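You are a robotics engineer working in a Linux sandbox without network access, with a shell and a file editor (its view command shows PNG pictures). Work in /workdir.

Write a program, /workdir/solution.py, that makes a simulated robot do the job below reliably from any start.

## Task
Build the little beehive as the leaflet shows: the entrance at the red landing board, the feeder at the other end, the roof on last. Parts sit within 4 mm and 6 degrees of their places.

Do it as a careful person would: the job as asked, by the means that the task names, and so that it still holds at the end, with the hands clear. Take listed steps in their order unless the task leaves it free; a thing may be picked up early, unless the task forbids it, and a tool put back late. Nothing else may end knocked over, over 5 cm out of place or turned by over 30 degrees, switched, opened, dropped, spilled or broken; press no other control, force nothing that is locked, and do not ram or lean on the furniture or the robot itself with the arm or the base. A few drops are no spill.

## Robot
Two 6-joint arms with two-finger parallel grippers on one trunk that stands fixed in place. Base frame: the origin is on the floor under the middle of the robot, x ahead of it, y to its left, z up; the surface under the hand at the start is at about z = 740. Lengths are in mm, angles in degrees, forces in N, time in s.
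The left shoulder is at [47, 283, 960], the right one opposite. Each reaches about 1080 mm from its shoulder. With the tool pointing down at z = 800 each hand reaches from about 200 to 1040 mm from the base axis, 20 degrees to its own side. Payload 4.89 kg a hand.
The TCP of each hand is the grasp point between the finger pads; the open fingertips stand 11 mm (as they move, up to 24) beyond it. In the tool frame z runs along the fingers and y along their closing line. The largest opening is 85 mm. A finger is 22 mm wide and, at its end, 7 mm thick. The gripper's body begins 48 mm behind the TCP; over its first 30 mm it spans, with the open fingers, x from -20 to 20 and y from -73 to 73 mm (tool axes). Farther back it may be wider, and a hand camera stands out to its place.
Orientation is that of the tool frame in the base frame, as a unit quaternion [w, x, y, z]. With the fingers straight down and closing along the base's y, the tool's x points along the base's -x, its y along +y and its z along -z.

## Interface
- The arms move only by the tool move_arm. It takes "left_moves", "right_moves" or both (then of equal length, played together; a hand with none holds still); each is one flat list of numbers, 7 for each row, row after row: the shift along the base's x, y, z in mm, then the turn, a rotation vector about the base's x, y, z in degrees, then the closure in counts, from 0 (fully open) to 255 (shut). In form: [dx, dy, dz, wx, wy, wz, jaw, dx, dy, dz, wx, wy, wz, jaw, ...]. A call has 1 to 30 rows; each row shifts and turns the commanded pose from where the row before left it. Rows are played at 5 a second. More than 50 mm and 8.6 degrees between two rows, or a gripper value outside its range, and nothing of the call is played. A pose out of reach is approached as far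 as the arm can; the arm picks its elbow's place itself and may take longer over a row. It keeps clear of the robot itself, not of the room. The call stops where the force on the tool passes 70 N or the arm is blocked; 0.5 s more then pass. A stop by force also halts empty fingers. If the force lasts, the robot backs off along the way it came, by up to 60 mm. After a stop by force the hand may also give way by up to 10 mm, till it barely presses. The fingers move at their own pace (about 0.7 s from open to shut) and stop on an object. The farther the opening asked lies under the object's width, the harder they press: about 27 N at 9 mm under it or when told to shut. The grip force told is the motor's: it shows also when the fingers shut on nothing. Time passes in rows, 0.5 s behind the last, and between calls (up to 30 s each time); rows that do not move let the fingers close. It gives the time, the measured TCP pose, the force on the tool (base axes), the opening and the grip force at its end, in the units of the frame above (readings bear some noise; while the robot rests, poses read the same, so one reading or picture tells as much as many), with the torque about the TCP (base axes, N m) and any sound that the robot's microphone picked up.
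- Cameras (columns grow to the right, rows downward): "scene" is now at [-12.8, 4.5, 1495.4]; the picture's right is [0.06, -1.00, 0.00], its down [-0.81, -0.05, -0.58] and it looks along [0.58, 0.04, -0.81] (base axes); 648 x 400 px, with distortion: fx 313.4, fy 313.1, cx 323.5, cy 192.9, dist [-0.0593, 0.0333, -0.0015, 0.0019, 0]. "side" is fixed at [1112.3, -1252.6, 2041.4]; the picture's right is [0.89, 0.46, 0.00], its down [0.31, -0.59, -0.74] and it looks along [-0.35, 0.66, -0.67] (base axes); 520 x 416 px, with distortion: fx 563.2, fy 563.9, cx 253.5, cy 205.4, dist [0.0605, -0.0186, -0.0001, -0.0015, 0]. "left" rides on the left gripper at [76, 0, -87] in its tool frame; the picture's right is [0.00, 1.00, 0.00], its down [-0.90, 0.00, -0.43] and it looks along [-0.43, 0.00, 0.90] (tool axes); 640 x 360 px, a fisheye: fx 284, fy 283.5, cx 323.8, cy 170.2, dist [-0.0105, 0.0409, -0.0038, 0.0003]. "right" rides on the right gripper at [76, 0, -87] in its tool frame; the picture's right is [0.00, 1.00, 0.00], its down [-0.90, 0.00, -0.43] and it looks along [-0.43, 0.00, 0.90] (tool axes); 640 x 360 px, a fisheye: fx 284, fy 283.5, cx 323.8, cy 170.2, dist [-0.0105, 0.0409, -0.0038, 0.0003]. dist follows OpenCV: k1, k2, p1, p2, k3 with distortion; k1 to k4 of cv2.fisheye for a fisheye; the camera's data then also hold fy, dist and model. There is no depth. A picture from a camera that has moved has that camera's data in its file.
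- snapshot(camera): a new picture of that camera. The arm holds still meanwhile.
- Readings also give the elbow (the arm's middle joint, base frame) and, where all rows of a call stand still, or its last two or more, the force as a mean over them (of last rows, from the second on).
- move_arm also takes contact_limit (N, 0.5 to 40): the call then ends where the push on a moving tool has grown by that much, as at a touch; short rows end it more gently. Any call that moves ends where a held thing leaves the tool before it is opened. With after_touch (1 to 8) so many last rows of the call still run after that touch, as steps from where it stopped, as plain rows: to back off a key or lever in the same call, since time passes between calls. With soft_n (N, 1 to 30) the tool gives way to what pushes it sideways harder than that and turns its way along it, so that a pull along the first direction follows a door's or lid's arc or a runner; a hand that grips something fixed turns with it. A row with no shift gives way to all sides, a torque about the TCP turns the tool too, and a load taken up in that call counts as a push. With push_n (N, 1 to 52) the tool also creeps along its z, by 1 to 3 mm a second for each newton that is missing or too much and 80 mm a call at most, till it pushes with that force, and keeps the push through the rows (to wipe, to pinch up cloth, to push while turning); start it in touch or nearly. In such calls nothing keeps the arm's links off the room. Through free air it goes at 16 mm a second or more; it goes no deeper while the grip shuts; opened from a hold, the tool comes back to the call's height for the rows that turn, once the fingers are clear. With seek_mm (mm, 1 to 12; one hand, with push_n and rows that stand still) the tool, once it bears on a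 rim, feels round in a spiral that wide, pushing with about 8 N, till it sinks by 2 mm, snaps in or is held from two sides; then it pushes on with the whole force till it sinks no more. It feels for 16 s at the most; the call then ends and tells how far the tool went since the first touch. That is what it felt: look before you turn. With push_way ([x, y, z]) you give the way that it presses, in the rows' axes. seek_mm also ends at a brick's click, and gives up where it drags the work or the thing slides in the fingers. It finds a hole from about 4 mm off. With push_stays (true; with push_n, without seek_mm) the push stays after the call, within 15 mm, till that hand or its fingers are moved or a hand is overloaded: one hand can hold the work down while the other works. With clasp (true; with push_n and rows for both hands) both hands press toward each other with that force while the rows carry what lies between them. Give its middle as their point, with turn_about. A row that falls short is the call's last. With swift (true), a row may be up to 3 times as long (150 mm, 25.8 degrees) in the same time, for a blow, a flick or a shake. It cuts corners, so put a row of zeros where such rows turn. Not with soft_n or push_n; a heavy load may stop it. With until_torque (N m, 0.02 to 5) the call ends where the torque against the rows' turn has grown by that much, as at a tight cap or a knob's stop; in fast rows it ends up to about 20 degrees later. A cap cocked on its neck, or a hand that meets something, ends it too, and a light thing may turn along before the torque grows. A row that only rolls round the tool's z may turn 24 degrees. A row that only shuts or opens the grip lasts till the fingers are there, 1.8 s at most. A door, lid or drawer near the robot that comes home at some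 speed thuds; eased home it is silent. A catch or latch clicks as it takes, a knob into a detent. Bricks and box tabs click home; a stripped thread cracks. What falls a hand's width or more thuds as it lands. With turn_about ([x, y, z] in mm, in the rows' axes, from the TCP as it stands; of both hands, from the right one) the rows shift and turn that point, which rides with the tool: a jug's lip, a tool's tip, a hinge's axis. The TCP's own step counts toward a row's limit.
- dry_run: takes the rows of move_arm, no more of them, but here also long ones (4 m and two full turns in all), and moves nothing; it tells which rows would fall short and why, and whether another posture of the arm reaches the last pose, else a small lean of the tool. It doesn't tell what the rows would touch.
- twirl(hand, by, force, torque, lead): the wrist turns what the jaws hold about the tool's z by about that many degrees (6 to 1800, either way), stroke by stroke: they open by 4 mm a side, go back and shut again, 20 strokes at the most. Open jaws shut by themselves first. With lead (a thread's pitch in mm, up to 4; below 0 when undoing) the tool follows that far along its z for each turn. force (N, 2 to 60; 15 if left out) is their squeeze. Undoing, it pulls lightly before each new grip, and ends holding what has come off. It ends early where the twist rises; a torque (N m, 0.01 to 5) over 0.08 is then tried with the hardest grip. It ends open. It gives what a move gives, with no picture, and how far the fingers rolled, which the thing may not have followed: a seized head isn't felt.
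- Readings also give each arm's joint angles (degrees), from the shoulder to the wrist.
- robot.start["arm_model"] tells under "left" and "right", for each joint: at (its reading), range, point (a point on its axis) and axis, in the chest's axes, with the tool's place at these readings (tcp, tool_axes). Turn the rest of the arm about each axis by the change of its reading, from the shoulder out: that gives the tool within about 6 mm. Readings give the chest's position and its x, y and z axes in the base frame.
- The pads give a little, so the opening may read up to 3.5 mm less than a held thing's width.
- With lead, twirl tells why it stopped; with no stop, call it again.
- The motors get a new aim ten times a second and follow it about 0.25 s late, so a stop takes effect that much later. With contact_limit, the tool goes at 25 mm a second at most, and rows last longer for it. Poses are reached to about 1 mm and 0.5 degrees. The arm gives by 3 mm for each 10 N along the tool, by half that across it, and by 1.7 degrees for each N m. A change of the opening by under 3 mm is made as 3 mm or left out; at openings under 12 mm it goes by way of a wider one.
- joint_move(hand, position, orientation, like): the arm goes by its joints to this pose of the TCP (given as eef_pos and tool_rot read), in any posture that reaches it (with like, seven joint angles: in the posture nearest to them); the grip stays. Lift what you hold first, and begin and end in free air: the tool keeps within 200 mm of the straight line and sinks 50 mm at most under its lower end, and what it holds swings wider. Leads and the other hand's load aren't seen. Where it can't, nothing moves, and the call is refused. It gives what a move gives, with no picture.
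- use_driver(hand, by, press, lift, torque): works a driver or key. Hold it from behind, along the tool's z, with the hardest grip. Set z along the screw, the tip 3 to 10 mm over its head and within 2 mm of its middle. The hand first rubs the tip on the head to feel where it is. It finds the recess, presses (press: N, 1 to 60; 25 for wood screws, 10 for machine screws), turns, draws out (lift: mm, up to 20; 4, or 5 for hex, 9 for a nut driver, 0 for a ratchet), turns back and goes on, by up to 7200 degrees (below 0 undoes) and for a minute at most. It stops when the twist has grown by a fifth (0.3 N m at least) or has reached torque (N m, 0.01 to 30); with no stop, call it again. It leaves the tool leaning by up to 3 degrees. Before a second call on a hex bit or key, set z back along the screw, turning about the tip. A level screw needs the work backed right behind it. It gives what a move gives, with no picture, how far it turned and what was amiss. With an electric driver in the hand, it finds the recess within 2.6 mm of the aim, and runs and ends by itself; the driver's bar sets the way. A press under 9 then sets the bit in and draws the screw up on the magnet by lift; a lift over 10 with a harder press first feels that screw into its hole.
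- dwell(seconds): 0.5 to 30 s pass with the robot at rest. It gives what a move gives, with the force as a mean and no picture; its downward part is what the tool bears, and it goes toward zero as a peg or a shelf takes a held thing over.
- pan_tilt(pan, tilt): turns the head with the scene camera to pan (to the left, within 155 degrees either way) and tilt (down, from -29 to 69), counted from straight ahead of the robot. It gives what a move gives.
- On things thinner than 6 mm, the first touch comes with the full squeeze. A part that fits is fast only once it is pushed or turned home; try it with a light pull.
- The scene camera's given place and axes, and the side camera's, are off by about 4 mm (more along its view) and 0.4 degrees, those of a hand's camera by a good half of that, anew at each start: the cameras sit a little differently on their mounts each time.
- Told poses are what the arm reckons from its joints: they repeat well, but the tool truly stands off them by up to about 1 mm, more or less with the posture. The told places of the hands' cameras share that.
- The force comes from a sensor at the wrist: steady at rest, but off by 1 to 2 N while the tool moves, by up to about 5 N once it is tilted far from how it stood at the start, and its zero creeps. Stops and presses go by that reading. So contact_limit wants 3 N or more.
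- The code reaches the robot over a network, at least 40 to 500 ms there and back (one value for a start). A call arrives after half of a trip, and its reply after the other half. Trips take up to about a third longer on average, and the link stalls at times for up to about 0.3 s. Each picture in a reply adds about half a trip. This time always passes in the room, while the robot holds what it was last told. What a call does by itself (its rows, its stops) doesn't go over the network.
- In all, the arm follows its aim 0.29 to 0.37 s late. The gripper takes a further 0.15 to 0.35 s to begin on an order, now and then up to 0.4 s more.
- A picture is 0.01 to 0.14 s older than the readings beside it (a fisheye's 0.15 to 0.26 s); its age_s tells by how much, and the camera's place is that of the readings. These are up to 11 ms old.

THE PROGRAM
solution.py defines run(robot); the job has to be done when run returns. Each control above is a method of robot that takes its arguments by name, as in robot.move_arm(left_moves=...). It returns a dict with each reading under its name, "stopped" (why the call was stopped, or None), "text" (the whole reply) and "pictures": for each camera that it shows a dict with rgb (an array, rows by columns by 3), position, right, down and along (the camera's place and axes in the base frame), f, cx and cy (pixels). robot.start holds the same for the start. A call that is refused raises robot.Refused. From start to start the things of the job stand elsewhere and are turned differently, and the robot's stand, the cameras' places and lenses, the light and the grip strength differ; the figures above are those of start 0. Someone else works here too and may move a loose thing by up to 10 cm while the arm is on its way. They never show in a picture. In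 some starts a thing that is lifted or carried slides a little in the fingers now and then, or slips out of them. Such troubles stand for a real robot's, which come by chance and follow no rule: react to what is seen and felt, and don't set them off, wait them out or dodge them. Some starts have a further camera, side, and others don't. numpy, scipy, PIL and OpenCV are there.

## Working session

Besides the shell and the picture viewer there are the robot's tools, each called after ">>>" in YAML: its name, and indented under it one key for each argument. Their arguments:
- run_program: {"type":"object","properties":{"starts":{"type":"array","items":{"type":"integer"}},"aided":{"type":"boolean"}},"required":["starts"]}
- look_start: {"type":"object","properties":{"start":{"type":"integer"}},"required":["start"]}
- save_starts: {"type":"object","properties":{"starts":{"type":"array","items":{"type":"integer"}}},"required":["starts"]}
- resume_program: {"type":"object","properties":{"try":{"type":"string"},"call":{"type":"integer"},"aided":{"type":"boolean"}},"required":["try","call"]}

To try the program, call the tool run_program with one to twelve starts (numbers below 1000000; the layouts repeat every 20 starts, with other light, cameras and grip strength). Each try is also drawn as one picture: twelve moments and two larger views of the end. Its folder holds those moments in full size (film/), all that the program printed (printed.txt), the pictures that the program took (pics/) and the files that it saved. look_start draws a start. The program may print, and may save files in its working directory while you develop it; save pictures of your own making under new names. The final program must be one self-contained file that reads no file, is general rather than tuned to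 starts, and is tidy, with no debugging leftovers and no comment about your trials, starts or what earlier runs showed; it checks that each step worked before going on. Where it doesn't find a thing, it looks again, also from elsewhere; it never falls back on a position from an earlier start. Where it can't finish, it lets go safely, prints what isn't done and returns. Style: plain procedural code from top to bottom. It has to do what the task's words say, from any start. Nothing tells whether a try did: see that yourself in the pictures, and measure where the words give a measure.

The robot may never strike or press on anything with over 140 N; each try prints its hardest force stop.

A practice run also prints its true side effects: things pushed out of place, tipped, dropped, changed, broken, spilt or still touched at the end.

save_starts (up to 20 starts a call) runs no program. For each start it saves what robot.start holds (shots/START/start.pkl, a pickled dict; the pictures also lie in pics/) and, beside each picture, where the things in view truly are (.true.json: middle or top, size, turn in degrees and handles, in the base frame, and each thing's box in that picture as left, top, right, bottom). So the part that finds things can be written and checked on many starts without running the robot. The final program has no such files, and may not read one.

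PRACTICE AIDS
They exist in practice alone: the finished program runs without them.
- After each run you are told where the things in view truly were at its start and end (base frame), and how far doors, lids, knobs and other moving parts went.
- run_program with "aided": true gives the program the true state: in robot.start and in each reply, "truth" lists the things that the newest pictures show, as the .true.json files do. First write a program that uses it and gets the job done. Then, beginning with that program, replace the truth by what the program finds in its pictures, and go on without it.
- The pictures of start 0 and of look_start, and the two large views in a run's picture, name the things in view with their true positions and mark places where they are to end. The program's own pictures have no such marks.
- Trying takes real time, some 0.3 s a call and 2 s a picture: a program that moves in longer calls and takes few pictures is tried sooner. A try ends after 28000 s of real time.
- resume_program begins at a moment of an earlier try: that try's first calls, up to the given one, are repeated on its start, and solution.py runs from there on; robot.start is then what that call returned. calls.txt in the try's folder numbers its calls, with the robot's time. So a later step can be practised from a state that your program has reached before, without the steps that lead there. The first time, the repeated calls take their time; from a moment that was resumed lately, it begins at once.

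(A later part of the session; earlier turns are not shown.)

```bash
cd /workdir; cat src/60_motion.py src/70_plan.py
```

```text
# ---------------------------------------------------------------- moving the arms

HANDS = ("left", "right")
DOWN = turn(y=180)  # fingers down, the camera toward the robot
WIDEST = 85.3
STATE = {}  # the robot, its last reading, the openings last asked for, the hive and the hand at work
THINGS = []  # all that is known to be on the bench or in a hand


def call(name, **arguments):
    STATE["reading"] = getattr(STATE["robot"], name)(**arguments)
    return STATE["reading"]["stopped"]


def tool_pose(hand):
    w, x, y, z = STATE["reading"][hand + "_tool_rot"]
    pose = shift(*STATE["reading"][hand + "_eef_pos"])
    pose[:3, :3] = Rotation.from_quat([x, y, z, w]).as_matrix()
    return pose


def felt(hand):
    return vec(*STATE["reading"][hand + "_wrist_force"])


def grip_width(hand):
    return STATE["reading"][hand + "_grip_width"]


def arm_posture(hand, joints):
    """The tool's pose, and the joints' points and axes, at these joint angles."""
    model, chest = STATE["robot"].start["arm_model"][hand], STATE["chest"]
    pose, points, axes = chest, [], []
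    for angle, at, point, axis in zip(joints, model["at"], np.array(model["point"]), np.array(model["axis"])):
        points.append(apply(pose, point))
        axes.append(pose[:3, :3] @ axis)
        pose = pose @ shift(*point) @ turn(*(axis * (angle - at))) @ shift(*-point)
    tool = shift(*model["tcp"])
    tool[:3, :3] = Rotation.from_matrix(np.transpose(model["tool_axes"])).as_matrix()
    return pose @ tool, np.array(points), np.array(axes)


def joints_for(hand, goal):
    """The joint angles that give this tool pose in the arm's usual posture, or None."""
    model = STATE["robot"].start["arm_model"][hand]
    joints = vec(*model["at"])
    for _ in range(25):
        tool, points, axes = arm_posture(hand, joints)
        miss = np.r_[goal[:3, 3] - tool[:3, 3], 300 * (goal[:3, 2] - tool[:3, 2])]
        if np.linalg.norm(miss) < 0.3:
            about = axes[-1] @ np.cross(tool[:3, 0], goal[:3, 0])
            joints[-1] = wrap(joints[-1] + np.degrees(np.arctan2(about, tool[:3, 0] @ goal[:3, 0])))
            return joints
        slopes = np.c_[np.cross(axes, tool[:3, 3] - points), 300 * np.cross(axes, tool[:3, 2])][:-1]
        step = np.degrees(np.linalg.solve(slopes @ slopes.T + 25 * np.eye(len(slopes)), slopes @ miss))
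        joints[:-1] += step / max(1, np.abs(step).max() / 20)
    return None


def can_reach(hand, goal):
    joints = joints_for(hand, goal)
    if joints is None:
        return False
    low, high = np.transpose(STATE["robot"].start["arm_model"][hand]["range"])
    return bool((((joints > low + 1.5) & (joints < high - 1.5)) | (low == high)).all())


def route(hand, start, goal, step=40.0):
    """Poses along a straight line, eased at both ends. Large turns go the way that the wrist's range allows."""
    way, spin = goal[:3, 3] - start[:3, 3], step_of(goal @ inv(start))[3:]
    parts = np.linspace(0, 1, 41)
    turns = [turn(*(spin * part)) @ start for part in parts]
    first, last = (joints_for(hand, pose) if np.linalg.norm(spin) > 10 else None for pose in (start, goal))
    if first is not None and last is not None:
        turns = [arm_posture(hand, first + (last - first) * part)[0] for part in parts]
    turns = Rotation.from_matrix([pose[:3, :3] for pose in [start] + turns[1:-1] + [goal]])
    angle = np.degrees((turns[1:] * turns[:-1].inv()).magnitude()).max() * (len(parts) - 1)
    count = int(np.ceil(max(np.linalg.norm(way) / step, angle / 7.5, 1e-6)))
    pace = np.r_[0.5, np.ones(count), 0.4] if count > 1 else np.ones(1)
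    along = np.minimum(np.cumsum(pace) / pace.sum(), 1)
    poses = [shift(*(start[:3, 3] + way * part)) for part in along]
    for pose, axes in zip(poses, Slerp(parts, turns)(along).as_matrix()):
        pose[:3, :3] = axes
    return poses


def rows_through(hand, poses):
    """The argument of move_arm or dry_run that takes the tool from where it is through these poses."""
    jaw = np.clip(round(255 * (1 - STATE["opening"][hand] / WIDEST)), 0, 255)
    rows = [np.r_[after[:3, 3] - before[:3, 3], step_of(after @ inv(before))[3:], jaw]
            for before, after in zip([tool_pose(hand)] + poses, poses)]
    return {hand + "_moves": np.ravel(rows).tolist()}


def play(hand, poses, opening=None, **options):
    """Moves the tool through these poses, one for each row. Gives the reason if it didn't get there."""
    if opening is not None:
        STATE["opening"][hand] = opening
    for first in range(0, len(poses), 30):
        stretch = poses[first:first + 30]
        stopped = call("move_arm", **rows_through(hand, stretch), **options)
        if stopped or distance(tool_pose(hand), stretch[-1]) > 4:
            return stopped or "fell short"
    return None


def move(hand, goals, step=40.0, rest=0, opening=None, **options):
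    """Moves straight from goal to goal, then rests for so many rows."""
    poses = [tool_pose(hand)]
    for goal in goals:
        if np.abs(step_of(inv(poses[-1]) @ goal)).max() > 0.01:
            poses += route(hand, poses[-1], goal, step)
    return play(hand, poses[1:] + poses[-1:] * rest, opening, **options)


def set_jaws(hand, opening):
    move(hand, [], rest=4, opening=opening)


def held_by(hand):
    return next((thing for thing in THINGS if thing["hand"] == hand), None)


def clearance(pose, boxes, things, sweep=(0, 0, 0), enough=30.0):
    """The least gap between boxes at a pose, moving by the sweep, and the things that stand on the bench."""
    sweep, least = vec(*sweep), enough
    radius = np.linalg.norm(np.abs(boxes).max((0, 2))) + np.linalg.norm(sweep) / 2
    for thing in things:
        others = thing["model"]["boxes"]
        if not thing["hand"] and depth_outside(others, apply(inv(thing["pose"]), [pose[:3, 3] + sweep / 2]))[0] < radius + least:
            least = min(least, separation(pose, boxes, thing["pose"], others, sweep))
    return least


def room_around(hand, pose, sweep=(0, 0, 0)):
    """The least gap between the bench's things and the hand with its load."""
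    gap, load = clearance(pose, hand_boxes(grip_width(hand)), THINGS, sweep), held_by(hand)
    return min(gap, clearance(pose @ load["pose"], load["model"]["boxes"], THINGS, sweep)) if load else gap


def at_height(pose, z):
    return shift(z=z - pose[2, 3]) @ pose


def cruising_height(hand, start, goal):
    """The height at which the hand and its load clear all that is known between these poses."""
    across = route(hand, start, goal, 25)
    for height in max(start[2, 3], goal[2, 3]) + np.arange(0, 300, 20):
        if all(room_around(hand, at_height(pose, height)) > 20 for pose in across):
            break
    return height


def shoulder_at(hand, pose):
    """The housing of the arm's shoulder with the tool at this pose, as a list of one or none."""
    joints = joints_for(hand, pose)
    if joints is None:
        return []
    inner, outer = arm_posture(hand, joints)[1][:2]
    return [make_thing("shoulder", shift(*outer) @ turn(z=np.degrees(np.arctan2(*(outer - inner)[1::-1]))))]


def way_out(hand, pose):
    """The stops from this pose to one from which the hand's load can rise past the arm's own shoulder."""
    load, outer = held_by(hand), pose
    while load and clearance(outer @ load["pose"], load["model"]["boxes"], shoulder_at(hand, outer), (0, 0, 250)) < 30:
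        outer = shift(20) @ outer
    if outer is pose:
        return [pose]
    height = cruising_height(hand, pose, outer)
    return [pose, at_height(pose, height), at_height(outer, height)]


def travel(hand, goal, opening=None, rest=3):
    """Goes up, across and down to the goal, clear of all that is known."""
    first, last = way_out(hand, tool_pose(hand)), way_out(hand, goal)[::-1]
    height = cruising_height(hand, first[-1], last[0])
    return move(hand, first + [at_height(first[-1], height), at_height(last[0], height)] + last, 45, rest, opening)


def with_room(pose, boxes):
    """The pose, raised as far as these boxes on it need to have room."""
    for up in range(0, 300, 15):
        if clearance(shift(z=up) @ pose, boxes, THINGS, (0, 0, 200)) > 4:
            break
    return shift(z=up) @ pose


def way_is_clear(hand, start, end):
    """Asks the robot whether the hand gets to the start and on to the end without meeting a limit or the robot itself."""
    poses, height = [tool_pose(hand)], max(start[2, 3], end[2, 3]) + 150
    for goal in (at_height(poses[0], height), at_height(start, height), start,
                 at_height(start, height), at_height(end, height), end):
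        poses += route(hand, poses[-1], goal)[::-8][::-1]
    return "fall short" not in STATE["robot"].dry_run(**rows_through(hand, poses[1:]))["text"]


def look(hand):
    """A view from the camera of a hand at rest."""
    picture = STATE["robot"].snapshot(camera=hand)["pictures"][hand]
    return make_view(hand, picture, STATE["reading"][hand + "_eef_pos"], grip_width(hand))


def begin(robot):
    start = robot.start
    chest = shift(*start["chest position"]) if "chest position" in start else shift(z=960)
    STATE.update(robot=robot, reading=start, chest=chest, working=None, opening={hand: WIDEST for hand in HANDS})
    THINGS.clear()
    for camera in MOUNT:
        MOUNT[camera] = np.eye(4)


# ---------------------------------------------------------------- choosing the hand, the part and the grip

LUG_SEAT = WALL_HEIGHT - NOTCH_DEPTH
STEPS = ([("post", shift(i * HALF_LENGTH, j * HALF_WIDTH) @ turn(z=90 * k)) for k, (i, j) in enumerate(CORNERS)]
         + [("side wall", shift(y=s * HALF_WIDTH)) for s in (-1, 1)]
         + [("plain wall", shift(-HALF_LENGTH) @ turn(z=90)), ("entrance wall", shift(HALF_LENGTH) @ turn(z=90)),
            ("slide", shift(HALF_LENGTH + 7.5) @ turn(z=90)), ("feeder", shift(NOTCHES[0], 0, LUG_SEAT - 85) @ turn(z=90))]
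         + [("frame", shift(NOTCHES[k], 0, LUG_SEAT - 83) @ turn(z=90)) for k in (5, 1, 2, 3, 4)]
         + [("crown board", shift(z=WALL_HEIGHT)), ("cork", shift(z=WALL_HEIGHT - 0.5)), ("roof", shift(z=WALL_HEIGHT - 6.5))])

# For each kind: the height over its seat at which it begins to engage, and the turns that leave it the same.
FITS = {"post": (16, (0,)), "side wall": (110, (0, 180)), "plain wall": (110, (0, 180)), "entrance wall": (110, (0,)),
        "slide": (32, (0,)), "feeder": (NOTCH_DEPTH, (0, 180)), "frame": (NOTCH_DEPTH, (0, 180)),
        "crown board": (9, (0, 180)), "cork": (12.5, (0, 90, 180, 270)), "roof": (30, (0, 180))}
RELEASE = 4.5  # how much wider than a part the fingers open to let it go
BACK = 45.0  # how far behind a grip the hand stands to look at it


def make_grip(point, depth, width, play, yaw, tilt=0.0, drop=0.0, cost=0.0):
    """A hold on a part: the pads meet it over this depth round the point, and come in with play on each side of its
    width. With drop, the part is let go that far over its seat, because the fingers have no room lower down."""
    pads = shift(*point) @ turn(z=yaw) @ turn(y=tilt) @ DOWN
    return {"pads": pads, "pose": pads @ shift(z=depth / 2 - tip_reach(width)), "depth": depth, "width": width,
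            "opening": width + 2 * play, "drop": drop, "cost": cost}


def grips_of(kind):
    if kind == "post":
        return [make_grip((0, 0, 96), 28, 28, 7, yaw) for yaw in (0, 90, 180, 270)]
    if kind == "slide":
        return [make_grip((0, -16.5, 38.5), 15, 14, 3.5, 90, -tilt, cost=tilt / 20) for tilt in (11, 14, 17, 20)]
    if kind == "feeder":
        return [make_grip((0, s * 10.5, 82), 24, 3, 2.8, yaw) for s in (-1, 1) for yaw in (0, 180)]
    if kind == "frame":
        return [make_grip((0, 0, 92 - depth / 2), depth, 16, 3, yaw, drop=drop, cost=drop)
                for depth, drop in ((18, 0), (10.5, 5.5)) for yaw in (0, 180)]
    if kind == "crown board":
        return [make_grip((s * 52, 0, 17), 14 - abs(tilt) / 3, 14, 7, yaw, tilt, cost=abs(tilt) / 5)
                for s in (-1, 1) for yaw in (90, 270) for tilt in (0, -15, 15)]
    if kind == "cork":
        return [make_grip((0, 0, 17), 11, 38, 6, yaw, tilt, cost=abs(tilt) / 10)
                for yaw in range(0, 360, 30) for tilt in (0, 20)]
    if kind == "roof":
        return [make_grip((0, 0, 49), 19 - abs(tilt) / 3, 20, 7, yaw, tilt, cost=abs(tilt) / 5)
                for yaw in (0, 180) for tilt in (0, -15, 15)]
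    return [make_grip((0, 0, 96), 28, 10, 6, yaw) for yaw in (0, 180)]


def edge_grips():
    """Holds on the slide's side edges, from behind: for a slide that lies where its tab can't be gripped."""
    return [make_grip((0, 0, height), 13, 50, 3.5, yaw, side * lean, drop, cost=lean / 30 + drop / 10)
            for height, drop in ((33, 3), (24, 9)) for yaw, side in ((90, 1), (270, -1))
            for lean in (0, 15, 30, 45, 57, 70)]


def loose_parts(kind):
    return [thing for thing in THINGS if thing["kind"] == kind and not thing["hand"]]


def all_but(part):
    return [thing for thing in THINGS if thing is not part]


def side_of(hand):
    return 1 if hand == "left" else -1


def free_hands():
    return [hand for hand in HANDS if not held_by(hand)]


def awkwardness(pose, opening, obstacles):
    """The cost of bringing the hand to this pose: infinite without room, else growing with narrowness and wrist turn."""
    boxes, up = hand_boxes(opening), (0, 0, 200)
    gap = min(clearance(start, boxes, obstacles, sweep)
              for start, sweep in ((pose, -BACK * pose[:3, 2]), (pose, up), (pose @ shift(z=-BACK), up)))
    return 12 / (gap + 1) + np.linalg.norm(step_of(pose @ inv(DOWN))[3:]) / 180 if gap > 0.3 else np.inf


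def crossing(hand, pose):
    """The cost of having the hand's wrist on the other arm's side."""
    return max(0, -side_of(hand) * apply(pose, (0, 0, -250))[1] / 150) ** 2


def choose(parts, grips, base, seats, obstacles, burden=None):
    """The easiest way to bring one of the parts to one of the seats on the base: hand, part, grip and seat, or None.
    That hand becomes the working one. The burden is a further cost for each hand."""
    options = []
    for grip in grips:
        ends = [base["pose"] @ seat @ shift(z=grip["drop"]) @ grip["pose"] for seat in seats]
        end_costs = [awkwardness(end, grip["width"] + RELEASE, obstacles) for end in ends]
        for part in parts:
            start = part["pose"] @ grip["pose"]
            cost = grip["cost"] + awkwardness(start, grip["opening"], all_but(part))
            for hand in free_hands():
                bother = (burden[hand] if burden else hand != STATE["working"]) + 10 * part.get("missed by", []).count(hand)
                options += [(cost + end_cost + bother + crossing(hand, start) + crossing(hand, end),
                             (hand, part, grip, seat), (start, end)) for seat, end, end_cost in zip(seats, ends, end_costs)]
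    for cost, option, poses in sorted(options, key=lambda entry: entry[0]):
        hand = option[0]
        if cost < np.inf and all(can_reach(hand, shift(z=up) @ pose) for pose in poses for up in (0, 150)):
            take_over(hand)
            if way_is_clear(hand, *poses):
                return option
    return None
```

```bash
cd /workdir; cat src/75_survey.py src/80_job.py
```

```text
# ---------------------------------------------------------------- surveying the bench

def table_height():
    return STATE["hive"]["pose"][2, 3] - FLOOR_HEIGHT


def over_hive(x, y, z):
    return shift(*(STATE["hive"]["pose"][:3, 3] + vec(x, y, z)))


def park(hand):
    travel(hand, shift(430, side_of(hand) * 600, table_height() + 340) @ DOWN, rest=0)


def take_over(hand):
    """Makes this hand the working one; the other moves aside."""
    if STATE["working"] not in (hand, None):
        park(STATE["working"])
    STATE["working"] = hand


def looks_from(hand, poses):
    take_over(hand)
    views = []
    for pose in poses:
        while room_around(hand, pose) < 15:
            pose = shift(z=20) @ pose
        if can_reach(hand, pose) and not travel(hand, pose, None if held_by(hand) else WIDEST):
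            views.append(look(hand))
    return views


def find_floor(views, area, model):
    """The floor board, with what stands on it, found by its red landing board."""
    found = []
    for _, pose in proposals(views, MODELS["landing board"], "red", shift(z=FLOOR_HEIGHT), area, 2):
        for yaw in (0, 180):
            hive = dict(make_thing("floor", pose @ turn(z=yaw) @ shift(-153.1)), model=model)
            found.append((fit(hive, views, (6, 6, 0.1, 0.01, 0.01, 3)).mean(), hive))
    support, hive = max(found, key=lambda entry: entry[0], default=(0, None))
    return hive if support > 0.2 else None


def first_sight():
    """Finds the floor board with the head's camera, turning the head if need be."""
    picture = STATE["robot"].start["pictures"]["scene"]
    for pan, tilt in ((0, 55), (25, 50), (-25, 50), (0, 40), (0, 68)):
        hive = find_floor([make_view("scene", picture)], ((150, 1000), (-600, 600), 740), MODELS["floor"])
        if hive:
            return hive
        call("pan_tilt", pan=pan, tilt=tilt)
        picture = STATE["robot"].snapshot(camera="scene")["pictures"]["scene"]
    return None


def bench_poses(hand, turned=0):
    places = ((-110, 340), (70, 340), (70, 100), (-110, 100))
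    return [over_hive(x, side_of(hand) * y, 310) @ turn(z=turned * side_of(hand)) @ DOWN for x, y in places]


def bench_area():
    x, y = STATE["hive"]["pose"][:2, 3]
    return (x - 260, x + 330), (y - 580, y + 580), table_height()


def survey_with(hand):
    """Views of the hand's half of the bench. Its camera is calibrated on the floor board."""
    hive, side = STATE["hive"], side_of(hand)
    for _ in range(3):
        views = looks_from(hand, bench_poses(hand))
        close = looks_from(hand, [over_hive(0, 0, 170) @ turn(z=side * yaw) @ turn(y=tilt) @ DOWN
                                  for yaw, tilt in ((90, 0), (90, 25), (0, 20), (-90, 25), (-90, 0))])
        MOUNT[hand] = np.eye(4)
        fit(hive, views + close, (8, 8, 3, 0.01, 0.01, 1.5))
        calibrate(views + close, [hive])
        hive.update({"pose": upright(hive["pose"]), "measured by": hand})
        if all(fit(dict(hive), [view], (0.5, 0.5, 0.5, 0, 0, 0.2)).mean() > 0.3 for view in close):
            break
        hive.update(find_floor(close[-2:], bench_area(), hive["model"]) or {})
    return views + close[1::2]


def survey():
    """Finds the leaflet, the parts and their racks."""
    for hand in HANDS:
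        move(hand, [at_height(tool_pose(hand), max(tool_pose(hand)[2, 3], STATE["hive"]["pose"][2, 3] + 310))])
        park(hand)
    views = survey_with("right") + survey_with("left")
    THINGS.append(make_thing("table", shift(z=table_height())))
    THINGS.extend(find_leaflet(views, bench_area(), THINGS))
    for kind, (count, *_) in KINDS.items():
        parts = find(kind, views, bench_area(), THINGS, count)
        THINGS.extend(parts + racks_of(parts, table_height()))
    THINGS.extend(find_post_rack(loose_parts("post"), views, THINGS))


def search_for(kind, last_seen=None):
    """Looks for one more part of a kind, first near where it was last seen, then all over the bench."""
    def found_in(area):
        parts = find(kind, views, area, THINGS, fallen=True)
        THINGS.extend(parts)
        return bool(parts)

    hands, views = sorted(free_hands(), key=lambda hand: hand != STATE["working"]), []
    if last_seen is not None:
        x, y = last_seen[:2, 3]
        above = at_height(shift(max(x, STATE["hive"]["pose"][0, 3] - 110), y), table_height() + 320)
        views += looks_from(hands[0], [above @ turn(z=yaw) @ DOWN for yaw in (70, 0, -70)])
        if found_in(((x - 200, x + 200), (y - 200, y + 200), table_height())):
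            return True
    for turned in (0, 60):
        for hand in hands:
            views += looks_from(hand, bench_poses(hand, turned))
        if found_in(bench_area()):
            return True
    return False


def best_fit(thing, poses, views, spread, pivot=np.eye(4)):
    """The support and the pose of the best among the fits that begin at these poses."""
    trials = [dict(thing, pose=pose) for pose in poses]
    supports = [fit(trial, views, spread, all_but(thing), pivot).mean() for trial in trials]
    return max(supports), trials[np.argmax(supports)]["pose"]


def adjust(base, views):
    """Corrects the pose of the hive or of a rack. False if the views show that it isn't about there."""
    support, pose = best_fit(base, [base["pose"]], views, (1.2, 1.2, 0.1, 0.01, 0.01, 0.3))
    far_support, far_pose = best_fit(base, [base["pose"]], views, (6, 6, 0.1, 0.01, 0.01, 2))
    if far_support > support + 0.08:
        support, pose = far_support, far_pose
    if support > 0.28:
        base["pose"] = pose
    return support > 0.28 or support == 0


def measure_hive(hand):
    """Each arm reckons its poses a little differently, so the hand measures the hive for itself."""
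    hive = STATE["hive"]
    for height in max(hive["model"]["boxes"][:, 2].max() + 90, 170), 320, 320:
        views = looks_from(hand, [over_hive(0, 0, height) @ turn(z=yaw) @ DOWN for yaw in (90, -90)])
        if adjust(hive, views):
            fit(hive, views, (0.5, 0.5, 0.7, 0.01, 0.01, 0.2), THINGS, search=False)
            break
        hive.update(find_floor(views, bench_area(), hive["model"]) or {})
    hive["measured by"] = hand


# ---------------------------------------------------------------- taking and fitting a part

TRIALS = ((0, 0), (0, 0), (1.5, 0), (-1.5, 0), (0, 1.5), (0, -1.5))  # offsets of the tries at a seat, across and along it


def is_holding(hand, grip):
    return max(grip["width"] - 4.5, 0.5) < grip_width(hand) < grip["width"] + 3


def lose(part):
    """Forgets a part that is no longer where it was, and looks for it again."""
    last_seen = tool_pose(part["hand"]) @ part["pose"] if part["hand"] else part["pose"]
    THINGS[:] = all_but(part)
    search_for(part["kind"], last_seen)


def standoff(pose):
    """Where the open hand stands to look at what it grips at this pose."""
    return with_room(pose @ shift(z=-BACK), hand_boxes(WIDEST))


def take(hand, part, grip):
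    """Looks at the part from close by, grips it and lifts it. True if it is held."""
    if travel(hand, standoff(part["pose"] @ grip["pose"]), WIDEST):
        part.setdefault("missed by", []).append(hand)
        return False
    lean = 2 if lean_of(part["pose"]) > 5 or part["kind"] == "slide" else 0.1
    measure(part, [look(hand)], level_spread(part["kind"], 1.5, 0.3, lean, 1), THINGS)
    if part["match"] > 0.25:
        goal = part["pose"] @ grip["pose"]
        set_jaws(hand, grip["opening"])
        near = [goal @ shift(z=-BACK), goal @ shift(z=-grip["depth"] - 4)]
        if not (move(hand, near, 25, 2) or move(hand, [goal], 4, 2, contact_limit=6)):
            x, _, z = (inv(tool_pose(hand)) @ goal)[:3, 3]
            set_jaws(hand, 0)
            if is_holding(hand, grip):
                part.update(hand=hand, grip=grip, pose=shift(x, 0, z) @ inv(grip["pose"]))
                part["home"] = tool_pose(hand) @ part["pose"]
                move(hand, [shift(z=25) @ tool_pose(hand)], 10, 1)
                return True
            set_jaws(hand, grip["opening"])
        move(hand, near[:1], 15)
    lose(part)
    return False


def measure_held(part, view):
    """Measures the part in the fingers. It lies as it was gripped, unless the view clearly shows that it has slid
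    down or swung about the pads."""
    pads = view["tool"] @ inv(part["grip"]["pose"]) @ part["grip"]["pads"]
    pads = inv(view["tool"]) @ shift(*pads[:3, 3]) @ turn(z=yaw_of(pads @ turn(z=90)) - 90)
    pivot = inv(part["pose"]) @ pads
    support, pose = best_fit(part, [part["pose"]], [view], (0.3, 0.3, 0.4, 0.15, 0.3, 0.2), pivot)
    slid = [pads @ shift(z=-way) @ inv(pivot) for way in np.arange(3, part["grip"]["depth"] - 1, 4)]
    slid_support, slid_pose = best_fit(part, slid, [view], (0.3, 0.3, 1.2, 0.15, 0.4, 0.2), pivot)
    if slid_support > support + 0.07:
        support, pose = slid_support, slid_pose
    if support < 0.3:
        swung = [pads @ turn(y=angle) @ inv(pivot) for angle in range(-36, 37, 4)]
        swung_support, swung_pose = best_fit(part, swung, [view], (1.5, 0.4, 3, 0.4, 1.5, 0.4), pivot)
        if swung_support > support + 0.15:
            support, pose = swung_support, swung_pose
    part["pose"] = pose
    return support


def sight(part, base):
    """Measures the part in the fingers and the base below it. False if the base isn't there."""
    view = look(part["hand"])
    if is_holding(part["hand"], part["grip"]):
        measure_held(part, view)
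    return adjust(base, [view])


def off_seat(part, base, seat):
    """How high the held part stands over its seat, and how far it leans."""
    pose = inv(base["pose"] @ seat) @ tool_pose(part["hand"]) @ part["pose"]
    return pose[2, 3], lean_of(pose)


def lower(part, base, seat, entry):
    """Brings the held part over its seat and lowers it there by feel. True once it is in."""
    def tool_at(height, across=0.0, along=0.0):
        return base["pose"] @ seat @ shift(along, across, height) @ inv(part["pose"])

    hand, drop = part["hand"], part["grip"]["drop"]
    off_wall = -12 if part["kind"] == "slide" and base is STATE["hive"] else 0
    top = base["model"]["boxes"][:, 2].max() - seat[2, 3] - part["model"]["boxes"][:, 2].min()
    travel(hand, tool_at(max(top, entry) + 30, off_wall))
    if not sight(part, base):
        return False
    for offset in TRIALS:
        if not is_holding(hand, part["grip"]):
            break
        move(hand, [tool_at(entry + 12, off_wall / 2)], 10, 3, contact_limit=8)
        sight(part, base)
        move(hand, [tool_at(entry + 4, *offset)], 4, 2, contact_limit=8)
        move(hand, [tool_at(max(entry - 10, drop), *offset)], 1.5, 2, contact_limit=8)
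        sight(part, base)
        height, lean = off_seat(part, base, seat)
        if is_holding(hand, part["grip"]) and height < max(entry - 5, drop + 2) and lean < 3:
            for force in (10, 18, 28):
                if height > drop + 8:
                    move(hand, [tool_at(drop + 4, *offset)], 5, contact_limit=force)
                move(hand, [tool_at(drop or -3, *offset)], 1.5, contact_limit=force)
                height, lean = off_seat(part, base, seat)
                if height < drop + 2:
                    break
            return True
        move(hand, [shift(z=max(entry + 18 - height, 3)) @ tool_pose(hand)], 10)
    return False


def let_go(part):
    hand, gripping = part["hand"], tool_pose(part["hand"])
    part.update(hand=None, pose=gripping @ part["pose"])
    set_jaws(hand, part["grip"]["width"] + RELEASE)
    move(hand, [gripping @ shift(z=-BACK), standoff(gripping)], 10)
    set_jaws(hand, WIDEST)


def put_back(part):
    """Sets a part that doesn't go in down where it was taken from."""
    hand, home = part["hand"], part["home"] @ inv(part["pose"])
    travel(hand, shift(z=100) @ home)
    move(hand, [shift(z=-2) @ home], 3, contact_limit=6)
    let_go(part)


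def sits(hand, part, base, seat, entry):
    """Checks in a picture that the part is in its place: no higher or leaning pose may suit it clearly better."""
    view = look(hand)
    part["pose"] = base["pose"] @ seat
    adjust(base, [view])
    home, middle = base["pose"] @ seat, shift(*centre_of(part["model"]))
    support, part["pose"] = best_fit(part, [home], [view], (0.8, 0.5, 0.7, 0.1, 0.2, 0.3), middle)
    amiss = [home @ shift(z=up) @ turn(y=tilt) for up in np.arange(6, min(entry, 30) + 4, 5) for tilt in (-4, 0, 4)]
    amiss_support, amiss_pose = best_fit(part, amiss, [view], (0.8, 0.5, 1.5, 0.1, 1.2, 0.3), middle)
    if amiss_support > support + 0.1:
        support, part["pose"] = amiss_support, amiss_pose
    part["match"] = support * min(1.0, colour_share(part, KINDS[part["kind"]][1], [view], THINGS) / 0.6)
    return part["match"] > 0.2 and distance(part["pose"], home) < 3.5


def deliver(part, base, seat, entry):
    """Fits the held part into its seat, lets go and checks it. True if it sits there."""
    hand = part["hand"]
    take_over(hand)
    for _ in range(2):
        if lower(part, base, seat, entry):
            let_go(part)
            if sits(hand, part, base, seat, entry):
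                return True
            if part["match"] <= 0.2:
                lose(part)
            return False
        if not is_holding(hand, part["grip"]):
            lose(part)
            return False
        measure_hive(hand)
    put_back(part)
    return False


def join_hive(part, seat):
    """Makes the seated part a piece of the hive's model."""
    hive, model = STATE["hive"], part["model"]
    ends = np.stack([apply(seat, model["boxes"][:, :, i]) for i in (0, 1)], 2)
    edges = np.c_[apply(seat, model["edges"][:, :3]), model["edges"][:, 3:] @ seat[:3, :3].T]
    hive["model"] = {"boxes": np.vstack([hive["model"]["boxes"], np.sort(ends, 2)]),
                     "edges": np.vstack([hive["model"]["edges"], edges])}
    THINGS[:] = all_but(part)


# ---------------------------------------------------------------- the job

def lying_slides():
    return [slide for slide in loose_parts("slide") if lean_of(slide["pose"]) > 10]


def pick_up_slide():
    """A lying slide can only be taken by its edges. Takes it so, on its way to the holder where it will stand."""
    for rack in loose_parts("post rack"):
        for _ in range(3):
            obstacles = [thing for thing in THINGS if thing["kind"] not in ("post", "slide")]
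            burden = {hand: sum(crossing(other, post["pose"]) for post in loose_parts("post"))
                      for hand, other in (HANDS, HANDS[::-1])}
            option = choose(lying_slides(), edge_grips(), rack, [turn(z=90), turn(z=-90)], obstacles, burden)
            if option:
                hand, slide, grip, slide["seat"] = option
                take(hand, slide, grip)


def stand_slide():
    """Stands a slide that is held by its edges in its holder."""
    for slide in [thing for thing in THINGS if thing["hand"]]:
        deliver(slide, loose_parts("post rack")[0], slide["seat"], 20)


def fit_part(kind, seat):
    """Fits a part of this kind into its seat in the hive, trying anew after each mishap. True if it sits there."""
    hive, (entry, turns) = STATE["hive"], FITS[kind]
    for _ in range(6):
        if kind == "slide":
            pick_up_slide()
        if kind != "post":
            stand_slide()
        if not loose_parts(kind) and not search_for(kind):
            return False
        parts = loose_parts(kind)
        parts = [part for part in parts if distance(part["pose"], hive["pose"] @ seat) < 60] or parts
        obstacles = [thing for thing in THINGS if thing["kind"] != kind]
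        option = choose(parts, grips_of(kind), hive, [seat @ turn(z=yaw) for yaw in turns], obstacles)
        if not option:
            lose(parts[0])
            continue
        hand, part, grip, turned_seat = option
        if hive["measured by"] != hand:
            measure_hive(hand)
        if take(hand, part, grip) and deliver(part, hive, turned_seat, entry):
            join_hive(part, turned_seat)
            return True
        hive["measured by"] = None
    return False


def build_hive():
    """Works through the leaflet's steps. Gives those that are left undone."""
    STATE["hive"] = first_sight()
    if not STATE["hive"]:
        return STEPS
    THINGS.append(STATE["hive"])
    survey()
    pick_up_slide()
    done = 0
    while done < len(STEPS) and fit_part(*STEPS[done]):
        done += 1
    for part in [thing for thing in THINGS if thing["hand"]]:
        take_over(part["hand"])
        put_back(part)
    park(STATE["working"])
    return STEPS[done:]


def run(robot):
    begin(robot)
    left = build_hive()
    print("Not fitted: " + ", ".join(kind for kind, _ in left) if left else "The hive is built.")
```

```bash
cd /workdir; cat dev/t30.py dev/fallen.py dev/x3.py dev/tail.py dev/build.sh dev/ed.py dev/ev.py
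```

```text
exec(open('/workdir/dev/fallen.py').read())
def one(i):
    c=CASES[i]; hv=[loadn(c[0],n) for n in range(c[2],c[3])]; vs=[loadn(c[0],n) for n in range(c[3],c[4])]; MOUNT.update(hv[0]['mount']); THINGS[:]=things_of(hv[0])
    table=[t for t in THINGS if t['kind']=='table'][0]['pose'][2,3]; x,y=c[8][:2]; t=time.time()
    f=find(c[1],hv,((x-200,x+200),(y-200,y+200),table),THINGS,fallen=True); t=time.time()-t
    def d(p): return '%s m%.2f off %s lean %.0f'%(p['kind'][:5],p['match'],np.round(apply(p['pose'],centre_of(p['model']))-c[5]).astype(int),lean_of(p['pose']))
    s='%d %s tilt %s t%.0f: '%(i,c[1],c[7],t); im=None
    if f:
        g=identify(f[0]['kind'] if c[1]!='entrance wall' else 'plain wall',f[0]['pose'],vs+hv[:1],THINGS,True); s+=d(f[0])+' -> '+d(g)
        im=[draw(v,[g],THINGS,sc=1.6) for v in vs[:2]]
        for k in im: cv2.putText(k,str(i),(3,30),0,.6,(0,255,255),2)
    return s,im
if __name__=='__main__':
    from multiprocessing import Pool
    ids=[int(a) for a in sys.argv[1:]] or [i for i,c in enumerate(CASES) if odd(c)]
    R=Pool().map(one,ids,1)
    for s,_ in R: print(s)
    cv2.imwrite('/workdir/v/a.png',pack([k for _,im in R if im for k in im if max(k.shape)<500],1900))
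import os; os.environ['OMP_NUM_THREADS']=os.environ['OPENBLAS_NUM_THREADS']='1'
exec(open('/workdir/dev/lib.py').read())
import re,time
cv2.setNumThreads(1)
CASES=[(os.path.basename(r),)+eval(l.split('CASE')[1]) for r in sorted(glob.glob('/workdir/runs/018_*')) for l in open(r+'/log.txt') if 'CASE' in l]
def odd(c): return c[4]>c[3] and (c[7]>2 or c[1]=='cork')


def build_hive():
    STATE["hive"] = first_sight(); THINGS.append(STATE["hive"]); survey()
    rng = np.random.default_rng(int(abs(STATE["robot"].start["left_eef_pos"][0]) * 10 + STATE["hive"]["pose"][0, 3] * 100))
    globals()["lose"] = lambda part: None
    posts = sorted(loose_parts("post"), key=lambda p: p["pose"][1, 3])
    end = ("plain wall", "entrance wall")[rng.integers(2)]
    todo = [posts[0], posts[-1]] + [loose_parts(k)[rng.integers(len(loose_parts(k)))] for k in ("cork", end, "side wall", "frame", "feeder")]
    for part in todo:
        kind = part["kind"]
        seat = next(s for k, s in STEPS if k == kind)
        option = choose([part], grips_of(kind), STATE["hive"], [seat @ turn(z=y) for y in FITS[kind][1]], [t for t in THINGS if t["kind"] != kind])
        if not option: continue
        hand, part, grip, _ = option
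        if not take(hand, part, grip): continue
        look(hand); old = [t for t in _TR[0]]
        c = apply(tool_pose(hand) @ part["pose"], centre_of(part["model"])); me = min(old, key=lambda t: np.linalg.norm(c - t["centre"]))
        n = int(rng.integers(1, 4)); T = tool_pose(hand)
        rows = np.reshape(rows_through(hand, route(hand, T, shift(z=170) @ T, 45))[hand + "_moves"], (-1, 7)); rows[n:, 6] = round(255 * (1 - (grip["width"] + 2) / WIDEST))
        call("move_arm", **{hand + "_moves": rows.ravel().tolist()})
        part.update(hand=None, pose=part["home"]); set_jaws(hand, WIDEST)
        x, y = part["pose"][:2, 3]
        above = at_height(shift(max(x, STATE["hive"]["pose"][0, 3] - 110), y), table_height() + 320)
        THINGS[:] = all_but(part); a = _N[0] + 1
        looks_from(hand, [above @ turn(z=yaw) @ DOWN for yaw in (70, 0, -70)]); b = _N[0] + 1
        moved = [t for t in _TR[0] if t["name"] == me["name"] and all(np.linalg.norm(np.subtract(t["centre"], o["centre"])) > 3 for o in old)]
        t = min(moved, key=lambda t: np.linalg.norm(c - t["centre"])) if moved and kind != "cork" else dict(centre=c - (0, 0, 25), yaw=0, tilt=-1)
        middle = shift(*t["centre"])
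        if t["centre"][2] > 700:
            THINGS.append(dict(make_thing("rack", middle), model=shape([], plain=[slab(120, 120, -50, 60 if t["tilt"] < 60 else 25)])))
            looks_from(hand, [middle @ turn(z=yaw) @ turn(y=-20) @ DOWN @ shift(z=-140) for yaw in (135, 45, -45, -135)]); THINGS.pop()
        log("CASE", repr((kind, a, b, _N[0] + 1, _r(t["centre"]), t["yaw"], t["tilt"], _r(part["pose"][:3, 3]))))
        if 0 <= t["tilt"] < 3 or kind == "cork": THINGS.append(part)
    park(STATE["working"])
    return []


# ---- development hooks
import pickle as _pk, time as _time, traceback as _tb
np.set_printoptions(suppress=True, precision=2, linewidth=170)
def fmt(T): return np.round(np.r_[T[:3, 3], Rotation.from_matrix(T[:3, :3]).as_euler('xyz', degrees=True)], 1).tolist()
def _r(v, n=1): return np.round(np.array(v, float), n).tolist()
_LOG = open('log.txt', 'a'); _D = [0]; _N = [0]; _C = [0]; _T0 = _time.time()
def log(*a): print('%6.1f' % STATE.get('reading', {}).get('clock', 0), ' ' * _D[0], *a, file=_LOG, flush=True)
_look = look
_TR = [None]
def look(hand):
    r = STATE["robot"].snapshot(camera=hand); _TR[0] = r.get('truth')
    v = make_view(hand, r["pictures"][hand], STATE["reading"][hand + "_eef_pos"], grip_width(hand)); _C[0] += 1
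    _N[0] += 1
    keep = {k: v[k] for k in ('camera', 'told', 'tool', 'opening', 'focal', 'centre', 'dist', 'fisheye')}
    _pk.dump(dict(view=keep, png=cv2.imencode('.png', v['raw'])[1], mount=dict(MOUNT), things=[{k: t[k] for k in t if k != 'model' or t['model'] is not MODELS.get(t['kind'])} for t in THINGS], clock=STATE['reading'].get('clock'), truth=_TR[0]), open('view%03d.pkl' % _N[0], 'wb'))
    v['n'] = _N[0]
    p = held_by(hand); x = ''
    if p and _TR[0]:
        P = tool_pose(hand) @ p['pose']; c = apply(P, centre_of(p['model'])); t = min(_TR[0], key=lambda t: np.linalg.norm(c - t['centre']))
        x = 'TRUE %s off %s yaw %s tilt %s' % (t['name'], _r(t['centre'] - c), _r(wrap(t['yaw'] - yaw_of(P))), t['tilt'])
    log('LOOK', _N[0], hand, x)
    return v
_make_view = make_view
def make_view(camera, picture, *a, **k):
    v = _make_view(camera, picture, *a, **k); v['raw'] = picture['rgb']; return v
_call = call; _A = [None]
def call(name, **a):
    for h in HANDS:
        if h + '_moves' in a:
            _A[0] = tool_pose(h)
            for r in np.reshape(a[h + '_moves'], (-1, 7)):
                p = _A[0][:3, 3] + r[:3]; _A[0] = turn(*r[3:6]) @ _A[0]; _A[0][:3, 3] = p
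    st = _call(name, **a); _C[0] += 1
    for h in HANDS:
        if h + '_moves' in a:
            R = STATE['reading']; T = tool_pose(h); A = _A[0]
            log('.', _C[0], h[0], len(a[h + '_moves']) // 7, 'cl%s' % a['contact_limit'] if 'contact_limit' in a else '', _r(T[:3, 3]), 'err', _r(T[:3, 3] - A[:3, 3]), _r(step_of(T @ inv(A))[3:]), 'F', _r(felt(h)), _r(R[h + '_ft_torque'], 2), 'w', _r(grip_width(h)), _r(R[h + '_grip_force'], 0),
                ('STOP ' + str(st).replace('the force on the tool changed by as much as was asked; the commanded pose now lies on the', '').replace('stopped in ', '')[:(30 if 'as was asked' in str(st) else 300)]) if st else ('SHORT ' + R['text'][R['text'].find('out of reach'):][:200].replace('\n', ' ') if 'out of reach' in R['text'] else ''), *[l[:200] for l in R['text'].split('\n') if 'sound' in l.lower() or 'hear' in l.lower()])
    return st
_fit = fit
def fit(thing, views, spread, others=(), pivot=np.eye(4), search=True):
    p = thing['pose']; s = _fit(thing, views, spread, others, pivot, search)
    if not _Q[0]: log('fit', thing['kind'], thing['hand'] or '', 'd', _r(step_of(inv(p @ pivot) @ thing['pose'] @ pivot), 2), 'sup %.2f n %d' % (s.mean(), len(s)), fmt(thing['pose']))
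    return s
_Q = [0]
def _short(x):
    if isinstance(x, dict): return x.get('kind', 'view') + (str(fmt(x['pose'])) + ('m%.2f' % x['match'] if 'match' in x else '') if 'kind' in x else '') if 'width' not in x else 'grip' + str(fmt(x['pose']))
    if isinstance(x, np.ndarray): return str(fmt(x)) if x.shape == (4, 4) else str(_r(x)) if x.size < 8 else 'array'
    if isinstance(x, (list, tuple)): return '(' + ', '.join(_short(i) for i in x[:6]) + ')'
    if isinstance(x, float): return '%.2f' % x
    return str(x)
def _wrap(name, quiet=False, args=True):
    if name not in globals(): return
    f = globals()[name]
    def g(*a, **k):
        log('>', name, _short(a[:3]) if args else ''); _D[0] += 1; _Q[0] += quiet
        try: r = f(*a, **k)
        finally: _D[0] -= 1; _Q[0] -= quiet
        log('<', name, _short(r), *([_short(a[1])] if name in ('sits', 'take') else []))
        return r
    globals()[name] = g
for _n in 'fit_part take lower let_go sits park survey search_for lose put_back measure_hive deliver sight'.split(): _wrap(_n)
_bf = best_fit
def best_fit(thing, poses, views, spread, pivot=np.eye(4)):
    _Q[0] += 1
    try: r = _bf(thing, poses, views, spread, pivot)
    finally: _Q[0] -= 1
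    log('best', thing['kind'], thing['hand'] or '', len(poses), 'd', _r(step_of(inv(thing['pose'] @ pivot) @ r[1] @ pivot), 1), 'sup %.2f' % r[0])
    return r
for _n in 'find find_leaflet find_floor find_post_rack'.split(): _wrap(_n, True, False)
_wrap('choose', args=False)
_wic = way_is_clear
def way_is_clear(*a):
    r = _wic(*a); _C[0] += 1
    if not r: log('DRY-F', a[0], fmt(a[1]), fmt(a[2]))
    return r
_ho = off_seat
def off_seat(*a):
    r = _ho(*a); log('height %.2f lean %.1f' % r); return r
_run = run
def run(robot):
    try: _run(robot)
    except Exception: log(_tb.format_exc()); raise
    finally: log('END real %.0f cpu %.0f' % (_time.time() - _T0, _time.process_time()))
#!/bin/bash
# usage: build.sh [extra files...]; with none, the final program
cd /workdir; cat src/*.py "$@" > solution.py; python -m py_compile solution.py && wc -l solution.py
def sub(f, a, b):
    f='/workdir/src/'+f; s=open(f).read(); assert s.count(a)==1,(f,a,s.count(a)); open(f,'w').write(s.replace(a,b))
def func(f, name, new):
    """replace the def (up to the next top-level blank pair)"""
    f='/workdir/src/'+f; s=open(f).read(); i=s.index('def %s('%name); j=s.find('\n\n\n',i); j=len(s) if j<0 else j+3
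    open(f,'w').write(s[:i]+(new.strip('\n')+'\n\n\n' if new else '')+s[j:])
import sys,re
# events of a run: retries, losses, loose fits adopted
for run in sys.argv[1:]:
    L=open('/workdir/runs/%s/log.txt'%run).read().split('\n'); print('#',run,L[-2][7:]); out=[]; cur=None
    for i,l in enumerate(L):
        t=l[7:].strip()
        if t.startswith('> fit_part'): cur=[t[12:].split(',')[0]+'@'+l[:6].strip()]; out.append(cur)
        if cur is None: cur=['pre']; out.append(cur)
        if t.startswith('height'): cur.append('h%.1f'%float(t.split()[1])+('/%s'%t.split()[3] if len(t.split())>3 and float(t.split()[3])>1.5 else ''))
        elif t.startswith('> lose'): cur.append('LOSE')
        elif t.startswith('> put_back'): cur.append('PUTBACK')
        elif re.match(r'< (take|sits|sight|lower|search_for) False',t): cur.append(t.split()[1].upper()+'-F')
        elif 'SHORT' in t: cur.append('SHORT')
        elif 'STOP' in t and ' cl' not in t[:20]: cur.append('STOP(%s)'%t.split('STOP')[1][:70])
    print(' | '.join(' '.join(c) for c in out))
```

```bash
cd /workdir; time python dev/t30.py; cat dev/lib.py | head -80
```

```text
0 post tilt 75 t8: post m0.43 off [ 51 113  46] lean 3 -> post m0.18 off [ 50 111  46] lean 1
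1 post tilt 84 t8: post m0.56 off [1 3 0] lean 84 -> post m0.51 off [ 1  1 -1] lean 84
2 cork tilt -1 t0: cork m0.66 off [ 40 -12   0] lean 7 -> cork m0.59 off [ 39 -12   1] lean 1
3 plain wall tilt 5 t3: plain m0.55 off [-3 -1 -3] lean 2 -> plain m0.55 off [ 1  0 -2] lean 5
8 post tilt 97 t9: post m0.50 off [ 2 -1  0] lean 95 -> post m0.50 off [0 0 0] lean 97
9 cork tilt -1 t1: 
10 plain wall tilt 87 t4: 
11 side wall tilt 111 t5: side  m0.45 off [ 0  0 -2] lean 111 -> side  m0.42 off [ 0  0 -1] lean 111
13 feeder tilt 3 t1: feede m0.68 off [0 2 0] lean 3 -> feede m0.66 off [0 1 0] lean 3
15 post tilt 90 t9: post m0.55 off [-1  1  2] lean 90 -> post m0.51 off [-1  0  0] lean 90
16 cork tilt -1 t1: cork m0.62 off [34 14  0] lean 3 -> cork m0.54 off [34 14  0] lean 1
17 entrance wall tilt 74 t3: 
19 post tilt 23 t8: post m0.32 off [-24 -95  -3] lean 2 -> post m0.24 off [-25 -95  -6] lean 13
20 cork tilt -1 t0: 
21 plain wall tilt 14 t3: plain m0.62 off [-1  0 -2] lean 14 -> plain m0.56 off [ 0  1 -1] lean 14
23 frame tilt 4 t1: frame m0.68 off [-1  4  1] lean 4 -> frame m0.60 off [-1  1  0] lean 4
26 post tilt 90 t7: post m0.62 off [0 0 0] lean 89 -> post m0.56 off [0 0 0] lean 90
27 entrance wall tilt 87 t4: 
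32 post tilt 87 t7: post m0.71 off [0 0 0] lean 87 -> post m0.61 off [0 0 0] lean 87
33 cork tilt -1 t0: 
34 entrance wall tilt 93 t3: 
39 cork tilt -1 t1: cork m0.61 off [ -3 -17   0] lean 2 -> cork m0.61 off [ -3 -17   0] lean 1
40 entrance wall tilt 5 t3: entra m0.60 off [0 0 2] lean 5 -> entra m0.58 off [0 0 1] lean 5
45 post tilt 102 t7: post m0.37 off [  64 -165   50] lean 2 -> post m0.27 off [  60 -164   50] lean 1
46 cork tilt -1 t0: 
51 post tilt 25 t8: post m0.58 off [ 0  0 -1] lean 25 -> post m0.59 off [0 0 0] lean 25
52 post tilt 85 t7: post m0.61 off [0 1 1] lean 85 -> post m0.52 off [0 0 0] lean 85
53 cork tilt -1 t1: cork m0.62 off [-16   3   1] lean 5 -> cork m0.61 off [-16   2   0] lean 1
54 entrance wall tilt 86 t4: 
60 cork tilt -1 t1: 
61 entrance wall tilt 86 t4: 
62 side wall tilt 8 t3: side  m0.63 off [1 1 0] lean 8 -> side  m0.47 off [1 1 0] lean 8
64 feeder tilt 4 t1: feede m0.57 off [0 0 0] lean 4 -> feede m0.42 off [ 0 -1  0] lean 4
import glob, pickle, sys
for _f in sorted(glob.glob('/workdir/src/*.py')):
    exec(compile(open(_f).read(), _f, 'exec'))
def qpose(st, h):
    q = st[h+'_tool_rot']; T = shift(*st[h+'_eef_pos']); T[:3, :3] = Rotation.from_quat([q[1], q[2], q[3], q[0]]).as_matrix(); return T
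def loadv(f, h=None):
    d = pickle.load(open(f, 'rb')); st = d['state']
    if h is None: h = min(('left', 'right'), key=lambda h: np.linalg.norm(np.array(st[h+'_eef_pos'])-d['pic']['position']))
    v = make_view(h, d['pic'], st[h+'_eef_pos'], st[h+'_grip_width']); v['raw'] = d['pic']['rgb']; v['name'] = f.split('/')[-1][:-4]; v['state'] = st
    return v
def draw(view, things, others=(), sc=3, crop=True, gamma=0.8):
    raw = view.get('raw', (view['rgb']*255).astype(np.uint8))
    im = cv2.resize((255*(raw[:, :, ::-1]/255.)**gamma).astype(np.uint8), None, fx=sc, fy=sc, interpolation=cv2.INTER_CUBIC)
    allp = []
    for t in things:
        for s in gather([view], t, list(things)+list(others), 4):
            miss, trust = pull(s, np.zeros(len(s['local'])), 0.8)
            for p, tr in zip(s['pixels'], trust):
                q = (p+.5)*sc-.5; allp.append(q)
                cv2.circle(im, (int(q[0]*16), int(q[1]*16)), 16, (255, 255, 0) if tr > .25 else (255, 0, 255), -1, cv2.LINE_AA, 4)
    if crop and allp:
        a = np.maximum(np.min(allp, 0)-25, 0).astype(int); b = (np.max(allp, 0)+25).astype(int)
        im = im[a[1]:b[1], a[0]:b[0]]
    im = im[::-1, ::-1].copy() if view['fisheye'] else im.copy()
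    cv2.putText(im, view.get('name', ''), (3, 14), 0, .5, (0, 255, 255), 1)
    return im
def pack(ims, W=1900):
    rows = [[]]
    for i in ims:
        if i.shape[1] > W: i = i[:, :W-2]
        if sum(k.shape[1]+2 for k in rows[-1])+i.shape[1]+2 > W: rows.append([])
        rows[-1].append(i)
    out = []
    for l in rows:
        if not l: continue
        H = max(i.shape[0] for i in l); r = np.hstack([cv2.copyMakeBorder(i, 0, H-i.shape[0]+2, 0, 2, 0) for i in l]); out.append(r)
    W = max(r.shape[1] for r in out)
    return np.vstack([cv2.copyMakeBorder(r, 0, 0, 0, W-r.shape[1], 0) for r in out])
def ortho(view, pose, ra, rb, sc=4, grid=10, gamma=.7):
    s = np.arange(ra[0], ra[1], 1/sc); t = np.arange(rb[1], rb[0], -1/sc)
    P = np.stack(np.broadcast_arrays(s[None, :], t[:, None], 0.), -1)
    uv = project(view, apply(pose, P)).astype(np.float32)
    raw = view.get('raw', (view['rgb']*255).astype(np.uint8))
    im = cv2.remap((255*(raw[:, :, ::-1]/255.)**gamma).astype(np.uint8), uv[..., 0], uv[..., 1], cv2.INTER_CUBIC)
    ov = im.copy()
    for v in np.arange(np.ceil(ra[0]/grid)*grid, ra[1], grid):
        x = int(round((v-ra[0])*sc)); cv2.line(ov, (x, 0), (x, im.shape[0]), (255, 255, 0), 1)
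    for v in np.arange(np.ceil(rb[0]/grid)*grid, rb[1], grid):
        y = int(round((rb[1]-v)*sc)); cv2.line(ov, (0, y), (im.shape[1], y), (255, 255, 0), 1)
    im = cv2.addWeighted(im, .78, ov, .22, 0)
    lab = grid*max(1, int(np.ceil(36/(grid*sc))))
    for v in np.arange(np.ceil(ra[0]/lab)*lab, ra[1], lab): cv2.putText(im, '%d' % v, (int((v-ra[0])*sc)-8, 10), 0, .35, (0, 255, 255), 1)
    for v in np.arange(np.ceil(rb[0]/lab)*lab, rb[1], lab): cv2.putText(im, '%d' % v, (0, int((rb[1]-v)*sc)+4), 0, .35, (0, 255, 255), 1)
    return im
def fmt(T): return np.round(np.r_[T[:3, 3], Rotation.from_matrix(T[:3, :3]).as_euler('xyz', degrees=True)], 2).tolist()
np.set_printoptions(suppress=True, precision=2, linewidth=170)
def dimfit(builder, dims, groups, free, its=4, others=()):
    """groups: (views, pose, hand, spread); builder(dims) -> model; fits the dims named in free"""
    things = [dict(kind='x', model=builder(dims), pose=g[1], hand=g[2]) for g in groups]
    for it in range(its):
        m0 = builder(dims); 
        for t in things: t['model'] = m0
        dE = []
        for k in free:
            d = dict(dims); d[k] += 1e-4; e = builder(d)['edges']
            if e.shape != m0['edges'].shape:
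                d[k] -= 2e-4; e = builder(d)['edges']; dE.append(-(e[:, :3]-m0['edges'][:, :3])/1e-4)
            else: dE.append((e[:, :3]-m0['edges'][:, :3])/1e-4)
        terms = []; n = len(free)+6*len(things)
        for i, (t, g) in enumerate(zip(things, groups)):
            if it == 0: fit(t, g[0], g[3], list(things)+list(others))
            for s in gather(g[0], t, list(things)+list(others), 6):
                J = np.zeros((len(s['local']), n)); J[:, len(free)+6*i:len(free)+6*i+6] = offset_slopes(s, np.eye(4))
                for j, de in enumerate(dE):
                    s2 = dict(s); s2['local'] = s['local']+.05*de[s['index']]
                    J[:, j] = edge_offsets(s2, pose_in(s['view'], t), eye_of(s['view']))/.05
                terms.append((s, J))
        sp = np.r_[np.full(len(free), 3.), np.ravel([np.maximum(g[3], 1e-3) for g in groups])]; x = np.zeros(n)
        for _ in range(8):
            A, b = np.diag(sp**-2), -x/sp**2
real	1m13.417s
user	2m21.749s
sys	0m1.941s
```

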